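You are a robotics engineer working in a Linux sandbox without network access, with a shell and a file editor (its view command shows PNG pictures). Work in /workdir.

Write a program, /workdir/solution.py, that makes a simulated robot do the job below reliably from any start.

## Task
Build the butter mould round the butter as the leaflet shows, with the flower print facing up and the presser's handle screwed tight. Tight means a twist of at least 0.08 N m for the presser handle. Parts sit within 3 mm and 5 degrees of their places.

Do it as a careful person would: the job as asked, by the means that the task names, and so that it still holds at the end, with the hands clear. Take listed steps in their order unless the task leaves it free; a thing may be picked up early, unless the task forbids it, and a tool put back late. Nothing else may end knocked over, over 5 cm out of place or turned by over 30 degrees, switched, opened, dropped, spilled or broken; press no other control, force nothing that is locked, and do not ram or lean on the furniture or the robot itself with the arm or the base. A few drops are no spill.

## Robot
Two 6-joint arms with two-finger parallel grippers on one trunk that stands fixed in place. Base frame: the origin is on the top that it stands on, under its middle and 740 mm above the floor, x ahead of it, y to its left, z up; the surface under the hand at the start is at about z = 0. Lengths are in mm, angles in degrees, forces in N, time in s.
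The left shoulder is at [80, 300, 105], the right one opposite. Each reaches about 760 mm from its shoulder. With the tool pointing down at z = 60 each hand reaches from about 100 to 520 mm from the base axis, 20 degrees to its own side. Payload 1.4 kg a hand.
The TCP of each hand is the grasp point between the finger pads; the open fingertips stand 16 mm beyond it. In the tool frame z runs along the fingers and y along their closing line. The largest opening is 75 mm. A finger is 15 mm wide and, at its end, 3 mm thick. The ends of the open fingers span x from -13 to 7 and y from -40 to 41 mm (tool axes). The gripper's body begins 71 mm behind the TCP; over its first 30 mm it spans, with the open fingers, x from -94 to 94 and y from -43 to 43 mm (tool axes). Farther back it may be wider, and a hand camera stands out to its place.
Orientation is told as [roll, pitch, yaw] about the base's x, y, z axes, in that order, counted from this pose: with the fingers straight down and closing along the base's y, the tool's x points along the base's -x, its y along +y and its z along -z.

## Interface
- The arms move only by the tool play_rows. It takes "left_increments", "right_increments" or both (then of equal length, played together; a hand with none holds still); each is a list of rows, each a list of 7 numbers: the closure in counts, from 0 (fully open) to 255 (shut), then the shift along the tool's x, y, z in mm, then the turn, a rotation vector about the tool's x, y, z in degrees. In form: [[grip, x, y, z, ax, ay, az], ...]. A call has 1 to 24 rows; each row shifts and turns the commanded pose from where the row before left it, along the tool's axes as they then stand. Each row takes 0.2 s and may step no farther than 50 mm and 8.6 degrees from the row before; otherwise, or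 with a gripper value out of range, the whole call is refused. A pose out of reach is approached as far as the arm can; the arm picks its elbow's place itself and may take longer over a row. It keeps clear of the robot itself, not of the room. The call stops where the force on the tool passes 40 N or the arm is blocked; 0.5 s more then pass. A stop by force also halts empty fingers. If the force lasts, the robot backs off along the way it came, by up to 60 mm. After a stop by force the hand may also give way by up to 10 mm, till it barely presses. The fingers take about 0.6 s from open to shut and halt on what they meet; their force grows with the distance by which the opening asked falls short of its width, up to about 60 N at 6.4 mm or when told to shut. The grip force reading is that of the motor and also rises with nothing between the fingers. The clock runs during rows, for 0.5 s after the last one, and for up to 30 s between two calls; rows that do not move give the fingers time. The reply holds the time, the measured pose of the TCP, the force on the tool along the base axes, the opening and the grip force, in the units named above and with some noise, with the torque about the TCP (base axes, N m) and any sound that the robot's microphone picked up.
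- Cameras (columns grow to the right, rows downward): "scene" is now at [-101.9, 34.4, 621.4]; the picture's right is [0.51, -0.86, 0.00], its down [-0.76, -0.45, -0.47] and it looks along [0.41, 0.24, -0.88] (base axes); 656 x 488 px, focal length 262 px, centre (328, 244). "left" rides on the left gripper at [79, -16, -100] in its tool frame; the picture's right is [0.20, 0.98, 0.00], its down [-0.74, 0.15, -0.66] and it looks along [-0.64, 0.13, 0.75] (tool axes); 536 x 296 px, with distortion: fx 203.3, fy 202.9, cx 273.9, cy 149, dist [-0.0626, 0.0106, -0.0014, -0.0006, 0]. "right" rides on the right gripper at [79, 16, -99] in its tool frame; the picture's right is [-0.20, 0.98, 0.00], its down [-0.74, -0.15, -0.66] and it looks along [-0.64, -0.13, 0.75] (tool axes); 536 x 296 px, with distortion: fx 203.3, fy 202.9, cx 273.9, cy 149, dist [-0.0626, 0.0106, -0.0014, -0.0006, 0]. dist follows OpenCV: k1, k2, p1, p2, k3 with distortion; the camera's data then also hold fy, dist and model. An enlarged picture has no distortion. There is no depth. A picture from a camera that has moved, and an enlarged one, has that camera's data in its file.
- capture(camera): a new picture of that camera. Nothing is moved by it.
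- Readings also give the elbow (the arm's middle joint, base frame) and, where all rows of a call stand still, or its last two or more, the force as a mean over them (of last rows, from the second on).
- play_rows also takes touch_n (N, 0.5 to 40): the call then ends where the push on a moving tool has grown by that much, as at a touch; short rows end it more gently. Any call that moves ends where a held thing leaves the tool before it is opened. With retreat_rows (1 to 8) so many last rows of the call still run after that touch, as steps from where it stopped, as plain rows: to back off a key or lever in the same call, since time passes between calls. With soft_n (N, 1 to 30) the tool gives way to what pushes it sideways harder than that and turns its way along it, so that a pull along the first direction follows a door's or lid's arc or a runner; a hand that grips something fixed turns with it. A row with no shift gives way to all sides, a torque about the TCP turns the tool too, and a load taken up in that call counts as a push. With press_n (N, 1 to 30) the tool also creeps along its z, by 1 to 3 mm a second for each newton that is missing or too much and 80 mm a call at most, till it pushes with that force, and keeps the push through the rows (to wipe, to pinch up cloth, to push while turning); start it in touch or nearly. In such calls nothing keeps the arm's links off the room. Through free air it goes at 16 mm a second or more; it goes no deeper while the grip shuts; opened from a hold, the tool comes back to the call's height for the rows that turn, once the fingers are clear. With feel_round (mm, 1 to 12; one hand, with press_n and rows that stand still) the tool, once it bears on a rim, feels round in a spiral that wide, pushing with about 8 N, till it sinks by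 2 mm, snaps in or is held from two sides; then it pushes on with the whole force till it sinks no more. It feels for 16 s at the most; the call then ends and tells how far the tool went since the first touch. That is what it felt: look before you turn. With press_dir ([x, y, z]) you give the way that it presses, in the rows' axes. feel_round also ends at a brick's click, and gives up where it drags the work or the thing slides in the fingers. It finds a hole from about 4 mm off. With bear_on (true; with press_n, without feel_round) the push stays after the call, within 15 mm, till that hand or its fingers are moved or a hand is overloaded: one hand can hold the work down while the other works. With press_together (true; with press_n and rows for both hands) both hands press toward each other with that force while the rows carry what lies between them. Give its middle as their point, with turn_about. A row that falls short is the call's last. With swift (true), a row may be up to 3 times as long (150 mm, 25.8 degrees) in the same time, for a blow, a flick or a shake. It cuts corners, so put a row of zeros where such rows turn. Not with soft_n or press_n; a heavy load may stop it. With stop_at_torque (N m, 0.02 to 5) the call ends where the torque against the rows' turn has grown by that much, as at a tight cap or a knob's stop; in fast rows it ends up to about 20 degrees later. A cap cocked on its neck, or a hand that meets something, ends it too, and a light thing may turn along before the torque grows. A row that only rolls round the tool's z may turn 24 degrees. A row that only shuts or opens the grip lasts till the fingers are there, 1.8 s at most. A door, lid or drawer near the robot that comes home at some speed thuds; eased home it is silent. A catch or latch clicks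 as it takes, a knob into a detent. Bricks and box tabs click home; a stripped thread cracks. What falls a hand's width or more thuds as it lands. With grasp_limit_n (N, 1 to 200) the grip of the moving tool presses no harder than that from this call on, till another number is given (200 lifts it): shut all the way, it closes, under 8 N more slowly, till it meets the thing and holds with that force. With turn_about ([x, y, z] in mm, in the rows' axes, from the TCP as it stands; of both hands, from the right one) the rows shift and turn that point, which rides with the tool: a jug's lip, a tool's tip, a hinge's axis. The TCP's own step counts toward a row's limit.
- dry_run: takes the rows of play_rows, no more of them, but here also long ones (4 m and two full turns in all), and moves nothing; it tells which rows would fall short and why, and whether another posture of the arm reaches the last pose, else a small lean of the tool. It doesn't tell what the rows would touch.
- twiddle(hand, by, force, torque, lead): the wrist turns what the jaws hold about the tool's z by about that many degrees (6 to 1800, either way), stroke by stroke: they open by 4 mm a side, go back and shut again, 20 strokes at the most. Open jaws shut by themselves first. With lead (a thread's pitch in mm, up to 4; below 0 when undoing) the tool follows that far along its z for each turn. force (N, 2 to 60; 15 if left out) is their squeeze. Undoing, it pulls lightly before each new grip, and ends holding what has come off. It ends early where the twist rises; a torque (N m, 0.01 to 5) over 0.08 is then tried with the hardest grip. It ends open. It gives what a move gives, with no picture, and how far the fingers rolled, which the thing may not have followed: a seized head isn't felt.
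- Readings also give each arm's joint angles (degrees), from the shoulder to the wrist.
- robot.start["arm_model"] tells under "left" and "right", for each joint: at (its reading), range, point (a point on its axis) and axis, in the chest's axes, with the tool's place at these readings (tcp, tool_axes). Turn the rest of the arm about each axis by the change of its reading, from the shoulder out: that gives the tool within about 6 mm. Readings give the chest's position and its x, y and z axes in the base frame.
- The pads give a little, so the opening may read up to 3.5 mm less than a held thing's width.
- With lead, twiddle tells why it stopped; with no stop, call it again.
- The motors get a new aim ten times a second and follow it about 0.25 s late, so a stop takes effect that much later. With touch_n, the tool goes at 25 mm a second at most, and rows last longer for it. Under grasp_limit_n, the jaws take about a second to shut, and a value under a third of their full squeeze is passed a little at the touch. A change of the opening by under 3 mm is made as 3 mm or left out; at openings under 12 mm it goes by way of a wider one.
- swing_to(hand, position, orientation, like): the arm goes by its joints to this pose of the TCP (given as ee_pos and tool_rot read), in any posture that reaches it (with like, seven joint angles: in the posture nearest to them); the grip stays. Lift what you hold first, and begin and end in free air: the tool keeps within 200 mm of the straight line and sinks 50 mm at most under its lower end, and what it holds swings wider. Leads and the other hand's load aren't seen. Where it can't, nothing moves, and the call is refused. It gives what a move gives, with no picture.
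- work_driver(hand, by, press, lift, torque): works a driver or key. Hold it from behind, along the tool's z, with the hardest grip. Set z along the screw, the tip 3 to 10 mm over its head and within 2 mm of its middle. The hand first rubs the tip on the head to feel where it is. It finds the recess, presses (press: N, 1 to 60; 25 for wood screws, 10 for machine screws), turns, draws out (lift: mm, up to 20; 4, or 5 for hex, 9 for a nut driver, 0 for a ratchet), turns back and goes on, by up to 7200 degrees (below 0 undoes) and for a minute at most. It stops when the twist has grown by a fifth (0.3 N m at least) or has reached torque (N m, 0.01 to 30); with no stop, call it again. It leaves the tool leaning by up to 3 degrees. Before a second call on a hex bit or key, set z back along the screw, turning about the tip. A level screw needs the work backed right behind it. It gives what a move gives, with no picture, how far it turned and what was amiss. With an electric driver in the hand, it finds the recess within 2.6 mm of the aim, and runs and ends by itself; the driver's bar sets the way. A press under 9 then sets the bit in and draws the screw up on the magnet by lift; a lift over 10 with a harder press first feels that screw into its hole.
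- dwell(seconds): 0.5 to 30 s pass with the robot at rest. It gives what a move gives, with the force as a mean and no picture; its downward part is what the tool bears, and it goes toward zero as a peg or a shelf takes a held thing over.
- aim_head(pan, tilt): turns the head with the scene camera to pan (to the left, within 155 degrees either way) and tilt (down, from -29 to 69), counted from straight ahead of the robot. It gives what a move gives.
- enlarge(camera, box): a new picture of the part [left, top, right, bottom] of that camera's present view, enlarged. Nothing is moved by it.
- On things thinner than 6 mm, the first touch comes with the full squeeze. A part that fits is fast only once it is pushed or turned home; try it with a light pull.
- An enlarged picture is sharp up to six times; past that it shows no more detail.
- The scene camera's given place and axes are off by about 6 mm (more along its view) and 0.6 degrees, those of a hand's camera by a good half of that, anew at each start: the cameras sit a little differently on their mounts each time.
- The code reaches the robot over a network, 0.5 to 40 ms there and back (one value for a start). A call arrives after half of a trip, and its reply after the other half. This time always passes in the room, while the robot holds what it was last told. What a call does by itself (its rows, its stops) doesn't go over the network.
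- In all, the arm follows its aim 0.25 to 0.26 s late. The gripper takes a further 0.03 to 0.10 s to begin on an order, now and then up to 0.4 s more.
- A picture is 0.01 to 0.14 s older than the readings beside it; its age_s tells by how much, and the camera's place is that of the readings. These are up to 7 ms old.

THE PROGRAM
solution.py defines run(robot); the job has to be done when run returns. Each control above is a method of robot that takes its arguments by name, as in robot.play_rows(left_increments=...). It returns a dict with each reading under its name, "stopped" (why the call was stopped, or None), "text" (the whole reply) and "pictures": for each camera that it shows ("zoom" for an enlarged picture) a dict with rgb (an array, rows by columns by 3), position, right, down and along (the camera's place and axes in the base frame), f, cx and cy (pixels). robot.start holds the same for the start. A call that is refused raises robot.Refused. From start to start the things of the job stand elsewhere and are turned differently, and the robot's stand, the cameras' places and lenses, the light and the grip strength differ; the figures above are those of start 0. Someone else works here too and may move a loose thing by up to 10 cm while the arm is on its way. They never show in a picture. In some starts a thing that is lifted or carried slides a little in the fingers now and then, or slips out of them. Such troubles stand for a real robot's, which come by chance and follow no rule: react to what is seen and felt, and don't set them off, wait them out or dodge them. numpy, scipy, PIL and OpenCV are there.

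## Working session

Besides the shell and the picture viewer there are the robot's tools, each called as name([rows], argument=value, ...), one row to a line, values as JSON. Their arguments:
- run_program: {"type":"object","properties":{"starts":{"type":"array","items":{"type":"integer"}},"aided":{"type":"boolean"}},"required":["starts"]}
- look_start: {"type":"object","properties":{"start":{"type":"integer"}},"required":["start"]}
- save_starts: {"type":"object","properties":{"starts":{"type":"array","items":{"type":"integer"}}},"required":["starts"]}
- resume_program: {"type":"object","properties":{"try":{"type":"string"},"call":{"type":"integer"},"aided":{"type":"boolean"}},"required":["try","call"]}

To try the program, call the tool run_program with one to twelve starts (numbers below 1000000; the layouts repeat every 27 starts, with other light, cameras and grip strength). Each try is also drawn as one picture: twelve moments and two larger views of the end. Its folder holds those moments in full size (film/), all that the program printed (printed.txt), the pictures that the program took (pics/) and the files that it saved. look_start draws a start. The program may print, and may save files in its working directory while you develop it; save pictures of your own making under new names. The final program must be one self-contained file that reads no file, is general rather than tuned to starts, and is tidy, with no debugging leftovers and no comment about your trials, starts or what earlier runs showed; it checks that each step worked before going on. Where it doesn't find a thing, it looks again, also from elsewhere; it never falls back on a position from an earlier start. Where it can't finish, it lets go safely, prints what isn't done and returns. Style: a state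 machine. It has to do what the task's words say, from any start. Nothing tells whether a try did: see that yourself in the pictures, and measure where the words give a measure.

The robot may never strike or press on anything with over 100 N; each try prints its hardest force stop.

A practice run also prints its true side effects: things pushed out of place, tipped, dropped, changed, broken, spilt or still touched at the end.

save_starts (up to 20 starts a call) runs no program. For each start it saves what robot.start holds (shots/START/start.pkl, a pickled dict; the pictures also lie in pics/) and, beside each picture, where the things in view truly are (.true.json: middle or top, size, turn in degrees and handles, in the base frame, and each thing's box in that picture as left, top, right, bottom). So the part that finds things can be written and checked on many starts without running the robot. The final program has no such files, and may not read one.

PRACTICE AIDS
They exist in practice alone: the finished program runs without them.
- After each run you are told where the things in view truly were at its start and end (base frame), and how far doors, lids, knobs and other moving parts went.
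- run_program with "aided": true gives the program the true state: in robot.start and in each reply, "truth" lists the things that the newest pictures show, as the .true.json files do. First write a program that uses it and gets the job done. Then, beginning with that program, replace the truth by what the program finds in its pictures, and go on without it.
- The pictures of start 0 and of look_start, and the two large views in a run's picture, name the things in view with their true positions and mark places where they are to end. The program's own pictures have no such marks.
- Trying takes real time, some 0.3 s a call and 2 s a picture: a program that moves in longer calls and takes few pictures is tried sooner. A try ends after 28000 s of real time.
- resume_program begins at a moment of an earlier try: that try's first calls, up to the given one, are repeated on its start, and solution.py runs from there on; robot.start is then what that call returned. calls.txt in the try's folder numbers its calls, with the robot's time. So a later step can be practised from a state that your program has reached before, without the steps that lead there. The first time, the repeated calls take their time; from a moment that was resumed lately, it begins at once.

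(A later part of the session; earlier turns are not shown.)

```bash
cd /workdir && cat src/head.py src/shape.py src/parts.py src/world.py
```

```text
import itertools
from collections import namedtuple
from contextlib import suppress
from functools import partial

import cv2


# ---------------------------------------------------------------- shapes

COLOURS = {"table": (78, 80, 92), "hand": (62, 64, 76), "base": (182, 125, 88), "pale": (222, 180, 132),
           "dark": (120, 76, 58), "butter": (232, 220, 125), "brass": (150, 112, 30), "white": (220, 220, 228),
           "hollow": (72, 48, 34)}
COLOUR_AXES = np.array([[0.33, 0.45, 0.22], [0.6, 0.0, -0.6], [-0.45, 0.9, -0.45]], np.float32)


def tint_of(rgb):
    """Brightness, and two measures of hue that a shadow hardly changes."""
    tint = np.asarray(rgb, np.float32) @ COLOUR_AXES.T
    tint[..., 1:] *= 170 / (tint[..., :1] + 30)
    return tint


TINT = {name: tint_of(rgb) for name, rgb in COLOURS.items()}


def box_planes(b):
    """Six planes (normal, offset) of the box x0, x1, y0, y1, z0, z1."""
    normals = np.repeat(np.eye(3), 2, axis=0) * np.tile([-1, 1], 3)[:, None]
    return np.c_[normals, np.asarray(b, float) * np.tile([-1, 1], 3)]


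def prism_planes(bottom, top):
    """Six planes of a convex solid between two quadrilaterals."""
    bottom, top = np.array(bottom, float), np.array(top, float)
    corners = np.r_[bottom, top]
    faces = [bottom, top] + [corners[[i, (i + 1) % 4, (i + 1) % 4 + 4, i + 4]] for i in range(4)]
    planes = []
    for face in faces:
        n = np.cross(face[2] - face[0], face[3] - face[1])
        n *= np.sign(n @ (face.mean(0) - corners.mean(0))) / np.linalg.norm(n)
        planes.append([*n, (face @ n).mean()])
    return np.array(planes)


class Shape:
    """Convex solids that hide what lies behind them, and the edges that a camera may see."""

    def __init__(self):
        self.planes, self.tints = np.zeros((0, 6, 4)), np.zeros((0, 3))
        self.edges = np.zeros((0, 4, 3))
        self.creased, self.contrast = np.zeros(0, bool), np.zeros((0, 3))
        self.hollows = np.zeros((0, 6, 4))

    def solid(self, planes, colour):
        self.planes = np.r_[self.planes, [planes]]
        self.tints = np.r_[self.tints, [TINT[colour]]]
        return self

    def lines(self, edges, creased=True, contrast=(0, 0, 0)):
        """Each edge is its two ends and the normals of the two faces that meet in it."""
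        edges = np.array(edges, float).reshape(-1, 4, 3)
        self.edges = np.r_[self.edges, edges]
        self.creased = np.r_[self.creased, np.broadcast_to(creased, len(edges))]
        self.contrast = np.r_[self.contrast, np.broadcast_to(contrast, (len(edges), 3))]
        return self

    def block(self, colour, box, cuts=(), hollows=(), bevel=0.2):
        """A box less some other boxes; the hollows among those lie in shadow."""
        cuts = [*cuts, *hollows]
        grid = [np.unique(np.clip([b[2 * a + k] for b in [box, *cuts] for k in (0, 1)], box[2 * a], box[2 * a + 1]))
                for a in range(3)]
        mid = np.stack(np.meshgrid(*[(g[1:] + g[:-1]) / 2 for g in grid], indexing="ij"), -1)
        full = np.ones(mid.shape[:3], bool)
        for c in cuts:
            full &= ~((mid > c[0::2]) & (mid < c[1::2])).all(-1)
        left = full.copy()
        while left.any():
            lo = np.argwhere(left)[0]
            hi = lo + 1
            for a in range(3):
                while hi[a] < full.shape[a] and full[tuple(map(slice, lo, hi + np.eye(3, dtype=int)[a]))].all():
                    hi[a] += 1
            left[tuple(map(slice, lo, hi))] = False
            self.solid(box_planes([grid[a][k] for a in range(3) for k in (lo[a], hi[a])]), colour)
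        padded = np.pad(full, 1)
        for a in range(3):
            b, c = (a + 1) % 3, (a + 2) % 3
            cells = padded.transpose(a, b, c)
            for j, k in np.ndindex(len(grid[b]), len(grid[c])):
                round_edge = cells[:, j:j + 2, k:k + 2].reshape(-1, 4)
                kind = np.where(round_edge.sum(1) == 1, round_edge.argmax(1), -1)
                changes = np.flatnonzero(np.diff(kind))
                for i0, i1 in zip(changes, changes[1:]):
                    if kind[i1] >= 0:
                        edge = np.zeros((4, 3))
                        edge[2, b], edge[3, c] = 1 - 2 * (kind[i1] // 2), 1 - 2 * (kind[i1] % 2)
                        edge[:2, a], edge[:2, b], edge[:2, c] = grid[a][[i0, i1]], grid[b][j], grid[c][k]
                        edge[:2] -= bevel * (edge[2] + edge[3])
                        self.lines(edge)
        for h in hollows:
            self.hollows = np.r_[self.hollows, [box_planes(np.array(h) + np.tile([-0.1, 0.1], 3))]]
        return self

    def rounded(self, colour, box, radius):
        """A box whose edges are rounded off, so that only its outline is sharp."""
        core = Shape().block(colour, np.array(box) + np.tile([radius, -radius], 3), bevel=0)
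        for a, b, n1, n2 in core.edges:
            arc = [np.cos(t) * n1 + np.sin(t) * n2 for t in np.linspace(0, np.pi / 2, 9)]
            self.lines([[a + radius * arc[k], b + radius * arc[k], arc[k - 1], arc[k + 1]] for k in (1, 3, 5, 7)], False)
        return self.solid(box_planes(np.array(box) + np.tile([0.3, -0.3], 3) * radius), colour)

    def lathe(self, colour, profile, at=(0, 0), facets=24):
        """A body turned about z, from (radius, height) points that run upward."""
        profile = np.array(profile, float)
        step = np.diff(profile, axis=0)
        slope = np.c_[step[:, 1], -step[:, 0]] / np.linalg.norm(step, axis=1)[:, None]
        slope = np.r_[[[0, -1]], slope, [[0, 1]]]

        def spun(v, k, origin=(0, 0)):
            a = 2 * np.pi * k / facets
            return [origin[0] + v[0] * np.cos(a), origin[1] + v[0] * np.sin(a), v[1]]

        rings = [[spun(p, k, at), spun(p, k + 1, at), spun(slope[i], k + 0.5), spun(slope[i + 1], k + 0.5)]
                 for i, p in enumerate(profile) for k in range(facets) if slope[i, 1] < slope[i + 1, 1]]
        ribs = [[spun(profile[i], k, at), spun(profile[i + 1], k, at), spun(slope[i + 1], k - 0.5),
                 spun(slope[i + 1], k + 0.5)] for i in range(len(step)) for k in range(facets)]
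        self.lines(rings + ribs, False)
        for (r0, z0), (r1, z1) in zip(profile, profile[1:]):
            for phase in (0, 1, 2):
                ends = [[spun((1.03 * r, z), facets * (k + phase / 3) / 4, at) for k in range(4)]
                        for r, z in ((r0, z0), (r1, z1))]
                self.solid(prism_planes(*ends), colour)
        return self

    def prism(self, colour, bottom, top, outlined=True):
        """A convex solid between two quadrilaterals, of which only the flanks' outline is looked for."""
        planes = prism_planes(bottom, top)
        if outlined:
            self.lines([[bottom[i], top[i], planes[2 + i, :3], planes[2 + (i - 1) % 4, :3]] for i in range(4)], False)
        return self.solid(planes, colour)

    def marking(self, outline, z, inside, outside):
        """A patch of another colour on an upward face; its outline runs anticlockwise."""
        points = np.c_[outline, np.full(len(outline), z)]
        return self.lines([[a, b, UP, UP] for a, b in zip(points, np.roll(points, -1, 0))],
                          True, TINT[inside] - TINT[outside])

    def moved(self, T):
        out = Shape()
        out.__dict__.update(self.__dict__)
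        for name in ("planes", "hollows"):
            normals = getattr(self, name)[..., :3] @ T[:3, :3].T
            setattr(out, name, np.concatenate([normals, (getattr(self, name)[..., 3] + normals @ T[:3, 3])[..., None]], -1))
        out.edges = self.edges @ T[:3, :3].T
        out.edges[:, :2] += T[:3, 3]
        return out

    @staticmethod
    def joined(shapes):
        out = Shape()
        for name, empty in list(out.__dict__.items()):
            setattr(out, name, np.concatenate([empty] + [getattr(s, name) for s in shapes]))
        return out

    def cast(self, origin, rays):
        """For each ray: how many of its lengths to the first solid, and the colour to expect there."""
        if not len(self.planes):
            return np.full(len(rays), np.inf), np.tile(TINT["table"], (len(rays), 1))
        normals = self.planes[..., :3]
        rate = (rays @ normals.reshape(-1, 3).T).reshape(len(rays), -1, 6)
        rate[rate == 0] = 1e-12
        t = (self.planes[..., 3] - normals @ origin) / rate
        enter = np.where(rate < 0, t, -np.inf).max(2)
        leave = np.where(rate > 0, t, np.inf).min(2)
        enter[(enter > leave) | (enter < 0)] = np.inf
        first, reach = enter.argmin(1), enter.min(1)
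        tint = np.where(np.isfinite(reach)[:, None], self.tints[first], TINT["table"])
        spots = origin + rays * np.minimum(reach, 1e3)[:, None]
        for h in self.hollows:
            tint[(spots @ h[:, :3].T < h[:, 3]).all(1)] = TINT["hollow"]
        return reach, tint


def circle(x, y, radius, corners=16):
    a = np.arange(corners) * 2 * np.pi / corners
    return np.c_[x + radius * np.cos(a), y + radius * np.sin(a)]


# ---------------------------------------------------------------- the things of the job

def make_base():
    shape = Shape().block("base", (-130, 130, -70, 70, 0, 25), bevel=0.1,
                          hollows=[(-100.5, 100.5, y - 6.5, y + 6.5, 17, 25) for y in (-32, 32)])
    for x in (-42, 42):
        shape.lathe("brass", [(3.45, 25), (3.45, 30), (1.9, 32)], (x, 0), 12)
    return shape


def make_plate():
    shape = Shape().block("pale", (-54, 54, -25, 25, 0, 12))
    for x in (-42, 42):
        shape.marking(circle(x, 0, 4.3), 12, "hollow", "pale")
    return shape


def make_hand(opening):
    shape = Shape()
    for s in (-1, 1):
        tip, knuckle, root = ([[x0, s * (opening / 2 + y0), z], [x1, s * (opening / 2 + y0), z],
                               [x1, s * (opening / 2 + y1), z], [x0, s * (opening / 2 + y1), z]]
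                              for z, x0, x1, y0, y1 in FINGER)
        shape.prism("hand", tip, knuckle).prism("hand", knuckle, root)
        shape.lines([[tip[1], tip[2], UP, [1, 0, 0]]], False)
    return shape.solid(box_planes((-94, 6, -28 - opening / 2, 28 + opening / 2, -85, -55)), "hand")


FINGER = [(16, -6, 6.5, 0, 2.75), (-9.8, -25.3, 6.5, 0, 7.3), (-56, -73.6, 7.2, 4.9, 26)]
HANDLE_PROFILE = [(14, 0), (14, 16), (18, 30), (18, 40), (13, 48), (6, 51)]
SHAPES = {
    "base": make_base(),
    "plate": make_plate(),
    "butter": Shape().rounded("butter", (-52, 52, -23.5, 23.5, 0, 48), 4),
    "side": Shape().block("pale", (-100, 100, -6, 6, 0, 76), cuts=[(x - 7.5, x + 7.5, -6, 6, 68, 76) for x in (-83, 83)],
                          hollows=[(x - 6.2, x + 6.2, -6, -2.2, 0, 76) for x in (-61.3, 61.3)]),
    "end": Shape().block("pale", (-29, 29, -5.7, 5.7, 0, 68)),
    "yoke": Shape().block("dark", (-51, 51, -7, 7, 0, 42), cuts=[(-39, 39, -7, 7, 0, 22)]),
    "presser": Shape().block("pale", (-54, 54, -25, 25, 0, 15)).lathe("brass", [(6, 15), (6, 26.5), (4.5, 29)]),
    "handle": Shape().lathe("dark", HANDLE_PROFILE, facets=32),
    "rack": Shape().block("dark", (-90, 90, -66, 66, 0, 22), cuts=[(-90, 90, y - 7, y + 7, 8, 22) for y in (-46, 0, 46)]),
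    "saucer": Shape().block("white", (-75, 75, -45, 45, 0, 12), cuts=[(-70, 70, -40, 40, 4, 12)], bevel=0.5),
    "crock": Shape().lathe("dark", [(80, 0), (110, 110), (100, 193)]),
    "bowl": Shape().lathe("white", [(80, 0), (150, 85)]),
    "leaflet": Shape().solid(prism_planes(*([[-210, y, z], [210, y, z], [210, -96, z], [-210, -96, z]]
                                            for y, z in ((96, 0), (-39, 265)))), "white"),
}
# Half length, half width, height and the radius by which the outline is rounded out.
BULK = {"base": (130, 70, 25, 0), "plate": (54, 25, 12, 0), "butter": (52, 23.5, 48, 0), "side": (100, 6, 76, 0),
        "end": (29, 5.7, 68, 0), "yoke": (51, 7, 42, 0), "presser": (54, 25, 15, 0), "handle": (0, 0, 51, 18),
        "rack": (90, 66, 22, 0), "saucer": (75, 45, 12, 0), "crock": (0, 0, 200, 120), "bowl": (0, 0, 85, 154),
        "leaflet": (215, 100, 265, 0)}
IN_RACK = {"side 1": flat(0, 46, 0, 8), "side 2": flat(0, 0, 0, 8), "end 1": flat(-47, -46, 0, 8), "end 2": flat(47, -46, 0, 8)}
PLACES = {"plate": shift(z=25), "butter": shift(z=37), "side A": flat(0, 32, 0, 17), "side B": flat(0, -32, 180, 17),
          "end A": flat(61.3, 0, 90, 25), "end B": flat(-61.3, 0, 90, 25), "yoke A": flat(83, 0, 90, 63),
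          "yoke B": flat(-83, 0, 90, 63), "presser": shift(z=85), "handle": shift(z=100)}
SPINS = {"side": [0], "handle": range(0, 360, 15)}
LYING = shift(z=17) @ turn("y", 82) @ shift(z=-25.5)
USUAL_REST = {"base": shift(z=3), "butter": shift(z=2), "handle": LYING}


def nearest_place(kind, T):
    """The place in the mould, either way round, that is nearest to this pose."""
    places = [P @ turn("z", spin) for goal, P in PLACES.items() if goal.startswith(kind) for spin in SPINS.get(kind, [0, 180])]
    return min(places, key=lambda P: np.linalg.norm(untwist(inv(P) @ T)))


def corners(kind):
    """Points whose hull is the thing."""
    if kind in ("crock", "bowl", "handle"):
        return SHAPES[kind].edges[:, 0]
    if kind == "leaflet":
        return np.r_[grid([-210, 210], [96], [0]), grid([-210, 210], [-39], [265])]
    x, y, z, _ = BULK[kind]
    return grid([-x, x], [-y, y], [0, z])


def levelled(kind, T):
    """The pose T brought over the origin, with the thing's longer way along x."""
    points = apply(T, corners(kind))[:, :2]
    middle = points.mean(0)
    x, y = np.linalg.svd(points - middle, full_matrices=False)[2][0]
    return inv(flat(*middle, np.degrees(np.arctan2(y, x)))) @ T


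def centre(kind):
    return shift(z=BULK[kind][2] / 2)


def toppled(kind):
    """The ways in which a part can rest on the table other than upright."""
    turns = {"side": [("x", 90), ("x", -90)], "end": [("x", 90)], "yoke": [("x", 90), ("y", 90)], "handle": []}.get(kind, [("y", 90)])
    poses = [turn(*t) @ inv(centre(kind)) for t in turns]
    return [shift(z=-apply(T, corners(kind))[:, 2].min()) @ T for T in poses] or [LYING]


# ---------------------------------------------------------------- what is known of arms, cameras and things

Sighting = namedtuple("Sighting", "support weakest amount move surprise H before after")
UNSHARP = spread([0.12, 0.12, 0.12, 0.08, 0.08, 0.08])
SLACK = np.array([1.2, 1.2, 1.2, 0.3, 0.3, 0.3])


def kind_of(name):
    return name.split()[0]


class World:
    """A tree of poses, each in its parent's axes, that one Kalman filter estimates together."""

    def __init__(self, arms, start):
        self.arms, self.value, self.parent, self.slot = arms, {}, {}, {}
        self.cov = np.zeros((0, 0))
        self.seen_at = {side: arm.q for side, arm in arms.items()}
        self.put("head", np.eye(4), spread(np.zeros(6)))
        self.put("scene camera", np.eye(4), spread([4, 4, 8, 0.45, 0.45, 0.45]), "head")
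        for side in arms:
            self.add_arm(side, inv(tool_pose(start, side)) @ camera_pose(start["pictures"][side]))
        self.first_cov = self.cov.copy()

    def add_arm(self, side, lens):
        """Joints read off by some degrees, in such a way that the tool's position reads about true where it starts."""
        self.put(side + " stand", np.eye(4), spread([4, 4, 4, 0.2, 0.2, 0.1], pose(None, MOUNT[side])))
        self.put(side + " joints", np.zeros(6), spread([1, 1, 1, 4, 2, 3.5]), side + " stand")
        self.put(side, np.eye(4), spread(SLACK), side + " joints")
        self.put(side + " camera", lens, spread([2, 2, 2, 0.3, 0.3, 0.3]), side)
        q, mix = self.arms[side].q, np.eye(len(self.cov))
        mix[self.slot[side + " stand"], self.slot[side + " joints"]][:3] = (forward(side, q) - forward(side, q + np.eye(6)))[:, :3, 3].T
        self.cov = mix @ self.cov @ mix.T

    def put(self, name, value, cov, parent=None):
        if name not in self.slot:
            self.slot[name] = slice(len(self.cov), len(self.cov) + 6)
            self.cov = np.pad(self.cov, (0, 6))
        at = self.slot[name]
        self.cov[at], self.cov[:, at] = 0, 0
        self.cov[at, at], self.value[name], self.parent[name] = cov, value, parent

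    def loosen(self, name, cov):
        self.cov[self.slot[name], self.slot[name]] += cov

    def unsettle(self, side):
        """Doubt an arm's readings as much as at the start."""
        at = slice(self.slot[side + " stand"].start, self.slot[side + " joints"].stop)
        self.cov[at, at] += self.first_cov[at, at]

    def saved(self):
        return self.value.copy(), self.parent.copy(), self.cov.copy(), self.seen_at.copy()

    def restore(self, saved):
        self.value, self.parent, cov, self.seen_at = (part.copy() for part in saved)
        self.cov = np.pad(cov, (0, len(self.cov) - len(cov)))

    def forget(self, name):
        for child in self.children(name):
            self.forget(child)
        self.value.pop(name, None)

    def children(self, name):
        return [n for n in self.value if self.parent[n] == name]

    def things(self):
        return [n for n in self.value if kind_of(n) in BULK]

    def drift(self, side):
        """The part of an arm's error that its joint offsets miss changes as the arm moves."""
        travel = np.linalg.norm(self.arms[side].q - self.seen_at[side])
        if travel > 0.15:
            kept, at = np.exp(-travel / 90 - 0.02), self.slot[side]
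            self.value[side] = twist(untwist(self.value[side]) * kept)
            self.cov[at] *= kept
            self.cov[:, at] *= kept
            self.loosen(side, spread(SLACK) * (1 - kept ** 2))
            self.seen_at[side] = self.arms[side].q

    def local(self, name):
        if name.endswith("joints"):
            return forward(kind_of(name), self.arms[kind_of(name)].q + self.value[name])
        if name in self.arms:
            self.drift(name)
        return self.value[name]

    def pose(self, name):
        return np.eye(4) if name is None else self.pose(self.parent[name]) @ self.local(name)

    def leverage(self, name):
        """How a small change of each estimate moves this frame, in its own axes."""
        if name is None:
            return np.zeros((6, len(self.cov)))
        back, own = inv(self.local(name)), np.eye(6)
        if name.endswith("joints"):
            side = kind_of(name)
            own = np.array([untwist(back @ T) * 100 for T in forward(side, self.arms[side].q + self.value[name] + own / 100)]).T
        H = adjoint(back) @ self.leverage(self.parent[name])
        H[:, self.slot[name]] += own
        return H

    def joints_for(self, side, T):
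        """The joint readings at which the tool truly has this pose, or these."""
        return inverse(side, inv(self.value[side + " stand"]) @ T @ inv(self.local(side))) - self.value[side + " joints"]

    def tool_at(self, side, q):
        return self.value[side + " stand"] @ forward(side, q + self.value[side + " joints"]) @ self.local(side)

    def shape(self, name):
        return make_hand(self.arms[name].reading("opening")) if name in self.arms else SHAPES[kind_of(name)]

    def limbs(self):
        """Boxes round the mast and the arms, down to the hands' motors and cameras."""
        boxes = [(MAST, (-22, 22, -22, 22, 0, 550))]
        for side, arm in self.arms.items():
            upper, fore, link, tool = (self.value[side + " stand"] @ T for T in frames(side, arm.q + self.value[side + " joints"]))
            bracket = tool @ turn("z", -11.4 * np.sign(MOUNT[side][1]))
            boxes += [(shift(*MOUNT[side]) @ turn("z", arm.q[0]), (-42, 60, -42, 42, -105, 38)), (upper, (-34, 34, -34, 34, 0, UPPER)),
                      (upper, (-45, 50, -50, 50, UPPER - 70, UPPER + 45)), (fore, (-75, 40, -45, 45, 0, FORE + 35)),
                      (link, (-100, 45, -45, 45, -30, LINK + 35)), (tool, (-80, -8, -36, 36, -200, -85)),
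                      (bracket, (-8, 80, -9, 9, -120, -98)), (bracket, (70, 104, -16, 16, -126, -90))]
        return boxes

    def limb_corners(self):
        return [apply(T, grid(*np.reshape(box, (3, 2)))) for T, box in self.limbs()]

    def surroundings(self, view, leaving):
        """All that may hide a thing in this view or lie behind it."""
        names = [n for n in [*self.things(), *self.arms] if n not in leaving]
        shapes = [self.shape(n).moved(self.pose(n)) for n in names]
        if view.camera == "scene camera":
            shapes += [Shape().solid(box_planes(box), "hand").moved(T) for T, box in self.limbs()]
        return Shape.joined(shapes)

    def sight(self, view, name, tries=3, along=()):
        """Fit a thing, and others along with it as one piece, to a picture, without believing it yet."""
        view.T, T = self.pose(view.camera), self.pose(name)
        H = self.leverage(name) - adjoint(inv(T) @ view.T) @ self.leverage(view.camera)
        before = H @ self.cov @ H.T + UNSHARP
        shape = Shape.joined([self.shape(name), *(self.shape(n).moved(inv(T) @ self.pose(n)) for n in along)])
        found = fit(shape, T, before, view, self.surroundings(view, [name, *along]), tries)
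        move = untwist(inv(T) @ found.T)
        return Sighting(found.support, found.weakest, found.amount, move, move @ np.linalg.solve(before, move), H, before, found.cov)

    def believe(self, s):
        gain = np.linalg.solve(s.before, s.H @ self.cov).T
        self.cov -= gain @ (s.before - s.after) @ gain.T
        self.cov = (self.cov + self.cov.T) / 2
        change = gain @ s.move
        for name, value in self.value.items():
            step = change[self.slot[name]]
            self.value[name] = value + step if name.endswith("joints") else value @ twist(step)
```

```bash
cd /workdir && cat src/plan.py
```

```text
# ---------------------------------------------------------------- planning grips and paths

Grip = namedtuple("Grip", "T width slack depth drop cost")
Node = namedtuple("Node", "goal T entry skew")
Leg = namedtuple("Leg", "name side grip spin goal place cost")
# The heights over its place at which a part has to find its way into, or on to, something.
GATES = {"plate": [7], "butter": [-1.5], "side": [8], "end": [68], "yoke": [30, 8], "presser": [8], "handle": [14]}
# The height of the line about which a part may be tipped on its way in, and by how many degrees at each height.
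SKEW_IN = {"yoke": (22, [0, 8, 20], [6, 12, 22]), "end": (0, [30, 55, 68], [0, 3, 7])}
SKEW_OUT = {"yoke": (36, [0], [25]), "butter": (24, [0, 30], [10, 20]), "plate": (6, [0, 10], [4, 12]),
            "presser": (8, [0, 10], [4, 12]), "side": (70, [0], [5]), "end": (62, [0], [5])}
CLEAR = 8.0


def hand_balls(side, opening):
    """Balls (x, y, z, radius) that fill the hand, in the tool's axes; the first are the points of the fingers' ends."""
    half, eye = opening / 2, -17 if side == "left" else 17
    tips = [(x, s * (half + y), z, 0) for z, back, front, inner, outer in np.linspace(FINGER[0], FINGER[1], TIPS // 8)
            for x in (back, front) for y in (inner, outer) for s in (-1, 1)]
    bones = [(x, s * (half + y), z, r) for z, back, y, r in ((-25, -33, 7.5, 9), (-45, -52, 13, 14))
             for x in np.linspace(back, -2, 4) for s in (-1, 1)]
    body = [(x, y, -71, 21) for x in (-78, -44, -10) for y in (-max(half + 12, 28), 0, max(half + 12, 28))]
    rest = [(-44, 0, z, 38) for z in (-110, -150, -190)] + [(85, eye, -112, 25), (55, eye, -112, 18), (20, 0, -112, 18)]
    return np.array(tips + bones + body + rest, float)


TIPS = 64
HAND = len(hand_balls("left", 0))
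UNDERSIDE = np.array([(-78, 0, -71, 21), (-44, 0, -110, 38), (87, 0, -107, 25), (-33, 0, -25, 9)], float)
ARM_BALLS = [np.array(b, float) for b in ([(0, 0, 264, 55), (0, 0, 190, 45)], [(-20, 0, z, 50) for z in (50, 120, 190, 252)],
                                          [(0, 0, 35, 42), (-30, 0, 74, 40), (-65, 0, 74, 40)])]


def pinch(top, width, depth, drop=0.0, xs=(0,), yaws=(0,), cost=0.0):
    """Grips at many leans about the closing line, with the fingertips this deep below a top face; they let go at the height drop."""
    grips = []
    for lean in range(-45, 66, 5):
        a = np.radians(lean)
        low = max(z * np.cos(a) + u * np.sin(a) for u, z in ((6.5, 6), (-6, 6), (-25, -20)))
        grips += [Grip(top @ shift(x, 0, low - depth) @ turn("z", yaw) @ turn("y", 180 - lean) @ shift(z=-10),
                       width, min(18, 75 - width), depth, drop, cost + (lean / 45) ** 2) for x in xs for yaw in yaws]
    return grips


TOP = {kind: shift(z=bulk[2]) for kind, bulk in BULK.items()}
GRIPS = {
    "plate": pinch(TOP["plate"], 50, 9.5) + pinch(TOP["plate"], 50, 9.5, xs=(-42, -21, 21, 42), cost=1.0),
    "butter": pinch(TOP["butter"], 47, 32),
    "side": pinch(TOP["side"], 12, 20, 1, (-75, 0, 75), (0, 180)) + pinch(TOP["side"], 12, 24, 1, (-88, 88), (0, 180), 1.5)
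    + pinch(TOP["side"], 12, 9, 5, yaws=(0, 180), cost=9.0),
    "end": pinch(TOP["end"], 11.4, 6.5, 3) + pinch(TOP["end"], 11.4, 6.5, 3, (-13, 13), cost=1.0)
    + pinch(TOP["end"], 11.4, 10, 9.5, cost=6.0) + pinch(TOP["end"], 58, 11, 14.5, yaws=(90,), cost=10.0),
    "yoke": pinch(TOP["yoke"], 14, 12, 1) + pinch(TOP["yoke"], 14, 12, 3, (-40, 40), cost=1.0),
    "presser": pinch(TOP["presser"], 50, 7.5, 5) + pinch(TOP["presser"], 50, 7.5, 5, (-42, -21, 21, 42), cost=2.0),
    "handle": [Grip(shift(z=35) @ turn("y", 180 - lean) @ shift(z=-6), 36, 18, 26, 0, (lean / 120) ** 2) for lean in range(-130, 131, 5)],
}


def fits(kind, grip):
    """Whether the open hand keeps clear of the part itself."""
    balls, planes = hand_balls("left", grip.width + 6), SHAPES[kind].planes
    return ((planes[..., :3] @ apply(grip.T, balls[:, :3]).T - planes[..., 3:]).max(1) > 0.7 * balls[:, 3] + 1).all()


def righting_grips(kind):
    """Grips from all sides, to stand a fallen part up; a side board that lies flat is too wide for all but those on a corner tooth."""
    x, y, z, _ = BULK[kind]
    middle, half = (shift(z=32), [51, 7, 10]) if kind == "yoke" else (centre(kind), [x, y, z / 2])
    grips = []
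    for R in Rotation.create_group("O").as_matrix().round() if kind not in ("butter", "handle") else []:
        along, across, up = np.abs(R.T @ half)
        if across < 31:
            xs = np.unique(np.clip([12 - along, 24 - along, 0, along - 24, along - 12], -max(along - 12, 0), max(along - 12, 0)))
            grips += pinch(middle @ pose(R) @ shift(z=up), 2 * across, min(2 * up - 2.2, 16), np.inf, xs, cost=1.0)[::2]
        if kind == "side" and R[0, 1] and R[1, 2]:
            for end in (-95.25, 95.25):
                for grip in pinch(shift(end, 0, 72) @ pose(R) @ shift(z=6), 9.5, 10, np.inf, cost=3.0):
                    outward = (grip._replace(T=shift(z=d) @ grip.T, slack=10) for d in np.arange(3, 7.6, 0.5))
                    grips += itertools.islice((g for g in outward if fits(kind, g)), 1)
    return [grip for grip in grips if fits(kind, grip)]


def way_in(kind, part, hold):
    """The direction from which the fingers slide on to a part, and how far they go past its outline."""
    tool = part @ hold
    tilt = tool[..., 2, 1:2]
    way = UP - tilt * tool[..., :3, 1] - 0.15 * np.abs(tilt) * tool[..., :3, 2]
    way = (way / np.linalg.norm(way, axis=-1, keepdims=True))[..., None]
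    tips = apply(tool, [(6.5, 0, 16), (-6, 0, 16), (-25, 0, -10)])
    return way[..., 0], (apply(part, corners(kind)[::1 + 12 * (kind == "handle")]) @ way).max((-2, -1)) - (tips @ way).min((-2, -1))


def skin(kind):
    """Balls that cover a carried thing."""
    x, y, z, r = BULK[kind]
    points = grid(np.linspace(-x, x, int(x / 8) + 1), np.linspace(-y, y, int(y / 12) + 1 + (y > 0)), [r, z / 2, z - r])
    return np.c_[points, np.full(len(points), r)]


class Solids:
    """Boxes with rounded outlines, each given as a pose and a bulk."""

    def __init__(self, solids):
        self.frames = np.array([inv(T) for T, _ in solids], np.float32)
        self.sizes = np.array([size for _, size in solids], np.float32)

    def gaps(self, centres):
        """From each point to the nearest solid."""
        p = centres.reshape(-1, 3).astype(np.float32) @ np.swapaxes(self.frames[:, :3, :3], 1, 2) + self.frames[:, None, :3, 3]
        x, y, z, r = self.sizes.T[..., None]
        u, v = np.abs(p[..., 0]) - x, np.abs(p[..., 1]) - y
        aside = np.hypot(np.maximum(u, 0), np.maximum(v, 0)) + np.minimum(np.maximum(u, v), 0) - r
        over = np.abs(p[..., 2] - z / 2) - z / 2
        gap = np.hypot(np.maximum(aside, 0), np.maximum(over, 0)) + np.minimum(np.maximum(aside, over), 0)
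        return gap.min(0).reshape(centres.shape[:-1])


def body(less):
    """The arms' feet and shoulders and the mast, as the robot keeps clear of them, less a margin."""
    solids = [(shift(*at[:2]), size) for at in MOUNT.values() for size in ((0, 71, 62, 45), (0, 0, 145, 47))]
    solids += [(np.eye(4), (0, 0, 52, 57)), (np.eye(4), (0, 0, 125, 37)), (shift(41) @ turn("y", -21), (0, 0, 700, 23 + less))]
    return [(T, (x, y, z - less, r - less)) for T, (x, y, z, r) in solids]


BODY = Solids(body(0))


def from_upper_arm(upper, centres):
    own = (centres - upper[..., None, :3, 3]) @ upper[..., :3, :3]
    own[..., 2] -= np.clip(own[..., 2], 0, UPPER)
    return np.linalg.norm(own, axis=-1)


def own_gap(side, qs, balls):
    """How near the arm comes to where the robot, going by its readings, stops it short of its own body."""
    *links, tool = frames(side, qs)
    centres = apply(tool, balls[:HAND, :3])
    gaps = [np.minimum(BODY.gaps(centres), from_upper_arm(links[0], centres) - 48) - 0.65 * balls[:HAND, 3]]
    gaps += [BODY.gaps(apply(T, b[:, :3])) - 0.7 * b[:, 3] for T, b in zip(links[1:], ARM_BALLS[1:])]
    return np.concatenate(gaps, -1).min(-1)


class Room(Solids):
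    """Everything that an arm has to keep clear of."""

    def __init__(self, world, leaving=()):
        self.world = world
        solids = [(world.pose(n), BULK[kind_of(n)]) for n in world.things()
                  if n not in leaving and kind_of(n) != "leaflet" and world.parent[n] not in MOUNT]
        if "leaflet" in world.value:
            solids.append((world.pose("leaflet") @ shift(y=96) @ turn("x", 27) @ shift(y=-40), (215, 50, 305, 0)))
        if "presser" in world.things() and "presser" not in leaving and world.parent["presser"] not in MOUNT:
            solids.append((world.pose("presser"), (0, 0, 29, 6)))
        super().__init__(solids + body(10) + [(shift(z=-1000), (2000, 2000, 1000, 0))])

    def clearance(self, side, qs, balls):
        """For sets of joint readings: the gap of each of these balls in the tool's axes, then that of the arm, and last the own gap."""
        *links, _ = frames(side, qs + self.world.value[side + " joints"])
        centres = apply(self.world.tool_at(side, qs), balls[:, :3])
        gaps = np.minimum(self.gaps(centres), from_upper_arm(links[0], centres) - 35) - balls[:, 3]
        arm = np.concatenate([self.gaps(apply(T, b[:, :3])) - b[:, 3] for T, b in zip(links, ARM_BALLS)], -1)
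        return np.c_[gaps, arm.min(-1), own_gap(side, qs, balls) - 3]


def strain(q):
    """The cost of a posture: nothing in the midst of the joints' ranges, without bound near their ends."""
    room = leeway(q, 6)
    return np.where(room > 1.5, np.minimum(8 / np.maximum(room, 1), 8) ** 1.5 * 0.5, np.inf)


def leaning(world, side, T, pivot, step, room, daring=0.0):
    """Joint readings for the tool's pose T, leaned outward about a point as far as the wrist needs it."""
    outward = flat(*pivot[:2], np.degrees(np.arctan2(*(pivot - MOUNT[side])[1::-1])), pivot[2])
    qs = world.joints_for(side, outward @ turn("y", -step * np.arange(24)) @ inv(outward) @ T)
    return np.clip(qs[np.argmax(np.minimum(leeway(qs, daring), room))], 0.5 - HIGH, HIGH - 0.5)


def above(world, side, T, height):
    """Joint readings that hold the tool this much higher."""
    return leaning(world, side, shift(z=height) @ T, T[:3, 3] + height * UP, 3.0, 4.0)


def entering(world, side, skew, T, hold, height):
    """Joint readings, and their cost, that hold a part this much above the pose T, tipped as far as reach asks and fit allows."""
    pivot, heights, limits = skew or (0, [0], [0])
    skews = np.linspace(-1, 1, 21 if skew else 1) * np.interp(height, heights, limits)
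    tools = shift(z=height) @ T @ shift(z=pivot) @ turn("x", skews) @ shift(z=-pivot) @ hold
    qs = world.joints_for(side, tools)
    costs = strain(qs) + np.abs(skews) / 3
    if np.isfinite(costs.min()):
        return qs[costs.argmin()], costs.min()
    return leaning(world, side, tools[leeway(qs).argmax()], T[:3, 3] + height * UP, 0.25, 1.5, 6.0), np.inf


def find_path(world, side, start, end, balls):
    """Joint stops that lead from start to end clear of everything, by way of raised or folded postures if need be."""
    room = Room(world)
    ends = room.clearance(side, np.array([start, end]), balls).min(0)

    def detours(q, swerves):
        T = world.tool_at(side, q)
        raised = [above(world, side, T, h) for h in (25, 60, 130)]
        swerved = [[above(world, side, shift(*aside) @ T, 70)] for aside in swerves]
        return [[], raised[:1], raised[:2], raised, raised[:2] + [folded(q)], *swerved]

    known = {}

    def cost(a, b):
        key = (*a, *b)
        if key not in known:
            qs = between(a, b, 2.5)
            gaps = room.clearance(side, qs, balls)
            steps = np.linalg.norm(np.diff(world.tool_at(side, qs)[:, :3, 3], axis=0), axis=1)
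            tight = np.clip(1 - gaps.min(1) / 35, 0, 2) ** 2
            barred = (gaps < np.minimum(CLEAR, ends - 1.0)).any() or leeway(qs[1:]).min() < min(1, leeway(start), leeway(end)) - 1
            known[key] = steps.sum() + np.abs(b - a).max() * 3 + 12 * steps @ (tight[1:] + tight[:-1]) + 1e5 * barred
        return known[key]

    for swerves in ([], circle(0, 0, 70, 8)):
        paths = [[start, *out, *back[::-1], end] for out, back in itertools.product(detours(start, swerves), detours(end, swerves))]
        price, path = min(((sum(map(cost, p, p[1:])), p) for p in paths), key=lambda pair: pair[0])
        if price < 1e5:
            return path[1:]
    return None


def lookout(world, sides, place, aside):
    """The arm, and its joint readings, whose camera best sees this place from above."""
    options = []
    for side in sides:
        heading = np.degrees(np.arctan2(*(place - MOUNT[side])[1::-1]))
        qs = np.pad(grid(heading + np.arange(-30, 31, 10), np.arange(-40, 55, 5), np.arange(45, 135, 5)), ((0, 0), (0, 3))) + [0, 0, 0, 82, 0, 0]
        miss = np.linalg.norm(apply(world.tool_at(side, qs), [[-30, aside, 170]])[:, 0] - place, axis=1)
        miss += 1e3 * ((Room(world).clearance(side, qs, hand_balls(side, 75)).min(1) < 20) | (leeway(qs) < 2))
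        miss += 3 * np.maximum(150 - world.tool_at(side, qs)[:, 2, 3], 0)
        options.append((miss.min(), side, qs[miss.argmin()]))
    return min(options)[1:]


def about(axis, degrees):
    return shift(*axis) @ turn("z", degrees) @ shift(*-axis)


def screw_sweep(world, side, tools, axis, margin=3):
    """How many degrees the tool can be turned clockwise round an upright axis."""
    fine = leeway(world.joints_for(side, about(axis, -np.arange(0, 141, 10)) @ tools[..., None, :, :])) > margin
    return 10 * np.cumprod(fine, -1).sum(-1) - 10


def entry_of(world, name):
    """How far a part has to be lifted to come free."""
    return {"rack": 14, "base": GATES[kind_of(name)][0], "presser": 14}.get(world.parent[name], 4)


class Router:
    """Finds the cheapest way to bring a part to a goal: in one grip, or by setting it down to grip it anew."""

    def __init__(self, world, name, goals, failed, held, righting):
        self.world, self.name, self.kind, self.goals, self.failed = world, name, kind_of(name), goals, failed
        self.grips = GRIPS[self.kind] + (righting_grips(self.kind) if righting else []) + ([held] if held else [])
        self.holds, self.drops, self.prices = (np.array([getattr(g, field) for g in self.grips]) for field in ("T", "drop", "cost"))
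        self.rests = [np.eye(4)] + (toppled(self.kind) if righting or self.kind == "handle" else [])
        self.rests += [TOP[self.kind] @ turn("x", 180)] * bool(world.pose(name)[2, 2] < -0.99)
        self.spins = turn("z", np.array(SPINS.get(self.kind, [0, 180]), float))
        self.room = Room(world, [name])
        self.nodes = [Node(None, world.pose(name), entry_of(world, name), SKEW_OUT.get(self.kind))]
        self.nodes += [Node(goal, T, GATES[self.kind][0], SKEW_IN.get(self.kind)) for goal, T in goals.items()]
        self.costs = np.array([self.reach(node) for node in self.nodes])
        self.checked = set()
        if held:
            start = 0, 0, list(MOUNT).index(world.parent[name]), len(self.grips) - 1
            self.costs[0] = np.inf
            self.costs[start] = 0
            self.checked.add(start)

    def reach(self, node):
        """Costs by the arms' reach alone, for each spin, arm and grip."""
        goal, T, entry, skew = node
        costs = np.full((len(self.spins), 2, len(self.grips)), np.inf, np.float32)
        parts = (T @ self.spins)[:, None]
        tools = parts @ self.holds
        rise = np.maximum(entry + CLEAR, way_in(self.kind, parts, self.holds)[1] + 5 + (self.drops if goal else 0))
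        lowest = (tools[..., 2, :3] @ UNDERSIDE[:, :3].T - UNDERSIDE[:, 3]).min(-1) + tools[..., 2, 3]
        usable = (np.abs(tools[..., 2, 1]) < (0.9 if node is self.nodes[0] and self.kind != "handle" else 0.3)) & (lowest > 0) & (rise < 150)
        for s, side in enumerate(MOUNT):
            near = usable & (np.linalg.norm(tools[..., :2, 3] - MOUNT[side][:2], axis=-1) < 700)
            lifted = tools[near]
            lifted[:, 2, 3] += rise[near]
            costs[:, s][near] = np.maximum(*(strain(self.world.joints_for(side, tool)) for tool in (tools[near], lifted)))
            for k, g in np.argwhere(near & (costs[:, s] > 0.5) & np.isfinite(self.drops)) if skew else []:
                costs[k, s, g] = max(entering(self.world, side, skew, parts[k, 0], self.holds[g], h)[1] for h in (0, rise[k, g]))
            if goal == "handle":
                onward = screw_sweep(self.world, side, shift(z=entry) @ tools, T[:3, 3])
                costs[:, s] += np.where(onward >= 40, 3 - np.minimum(onward, 120) / 40 + 30 * (1 + tools[..., 2, 2]), np.inf)
            costs[:, s] += 8 * tools[..., 2, 1] ** 2 + self.prices / 2
        return costs

    def check(self, n, k, s, g):
        """Add the cost of coming close to other things, to the robot's body, and to postures that have failed."""
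        (goal, T, entry, skew), grip, side = self.nodes[n], self.grips[g], list(MOUNT)[s]
        part, skew = T @ self.spins[k], skew if np.isfinite(grip.drop) else None
        way, sunk = way_in(self.kind, part, grip.T)
        low = grip.drop if goal else 0
        qs = [entering(self.world, side, skew, shift(*h * (way - UP)) @ part, grip.T, h)[0]
              for h in np.linspace(low, max(entry + CLEAR, low + sunk + 5), 3)]
        qs.append(above(self.world, side, shift(*sunk * way) @ part @ grip.T, 60))
        gaps = self.room.clearance(side, np.array(qs), hand_balls(side, grip.width + (6 if goal else grip.slack)))
        tips, rest, own = gaps[:3, :TIPS].min(), gaps[:3, TIPS:-1].min(), gaps[:, -1].min()
        barred = tips < (3 if goal and self.kind == "side" else 0.9) or rest < -6 or own < -3
        shun = sum(2.5 * np.exp(-np.sum((q - qs[0]) ** 2) / 200) for arm, q in self.failed if arm == side)
        self.costs[n, k, s, g] += np.inf if barred else 2 * max(0, 1 - rest / 15) ** 2 + max(0, -rest) + 0.4 * max(0, 15 - own) + shun
        self.checked.add((n, k, s, g))

    def add_rests(self, free):
        """Offer places on the table where the part may be set down."""
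        for step in np.argwhere(np.isfinite(self.costs)).tolist():
            if tuple(step) not in self.checked:
                self.check(*step)
        spots = []
        for rest in self.rests if np.isfinite(self.costs[0]).any() else []:
            x, y, _ = np.ptp(apply(rest, corners(self.kind)), axis=0) / 2
            ring = np.c_[circle(0, 0, max(x, 40) + 20, 12), np.full(12, 60)]
            area = grid(np.linspace(-x - 15, x + 15, 9), np.linspace(-y - 25, y + 25, 5), [0])
            period = 360 // len(self.spins) if rest[2, 2] > 0.9 else 360
            for place in grid(np.arange(120, 560, 45), np.arange(-630, 631, 45), range(0, period, 45 if self.kind == "handle" else 30)):
                T = flat(*place)
                if self.room.gaps(apply(T, area) + 22 * UP).min() > 15 and free(apply(T, area)):
                    spots.append((Node(None, T @ rest, 4, None), 1 - self.room.gaps(apply(T, ring)).min() / 60))
        spots = [spots[i] for i in np.random.default_rng(0).permutation(len(spots))[:1000]]
        self.nodes += [node for node, _ in spots]
        self.costs = np.array([*self.costs, *(self.reach(node) + 0.5 * crowding for node, crowding in spots)])

    def route(self, busy, most):
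        """The first leg of the best route of at most so many legs."""
        first_rest = 1 + len(self.goals)
        for _ in range(400):
            costs = self.costs.min(1).reshape(len(self.nodes), -1)
            left = np.where(np.arange(len(self.nodes)) < first_rest, 0.0, np.inf).astype(np.float32)
            left[0], stages = np.inf, []
            for _ in range(most):
                onward = costs + left[:, None]
                carry = onward.min(0)
                stages.append((onward, costs + carry))
                left[first_rest:] = stages[-1][1][first_rest:].min(1) + 3.0
            total = costs[0] + carry + np.repeat([0 if side == busy else 0.4 for side in MOUNT], len(self.grips))
            if not np.isfinite(total.min()):
                return None
            steps, n, hold = [], 0, total.argmin()
            for stage in range(most - 1, -1, -1):
                s, g = divmod(hold, len(self.grips))
                steps += [(m, self.costs[m, :, s, g].argmin(), s, g) for m in (n, stages[stage][0][:, hold].argmin())]
                n = steps[-1][0]
                if n < first_rest:
                    break
                hold = stages[stage - 1][1][n].argmin()
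            unchecked = set(steps) - self.checked
            if not unchecked:
                (_, k, s, g), (n, j, _, _) = steps[:2]
                goal, T = self.nodes[n][:2]
                place = T @ self.spins[j] @ inv(self.spins[k])
                return Leg(self.name, list(MOUNT)[s], self.grips[g], self.spins[k], goal, place, total.min())
            for step in unchecked:
                self.check(*step)
        return None


def choose_leg(world, names, goals, busy, free, failed, held=None):
    """The next move for any of these like parts toward any of these goals; the simplest routes are tried first."""
    legs = []
    for most, righting, enough in ((1, False, 6), (3, False, 18), (4, True, np.inf)):
        for name in names:
            router = Router(world, name, goals, failed, held, righting)
            if most > 1:
                router.add_rests(free)
            legs += filter(None, [router.route(busy, most)])
        if any(leg.cost < enough for leg in legs):
            return min(legs, key=lambda leg: leg.cost)
    return None
```

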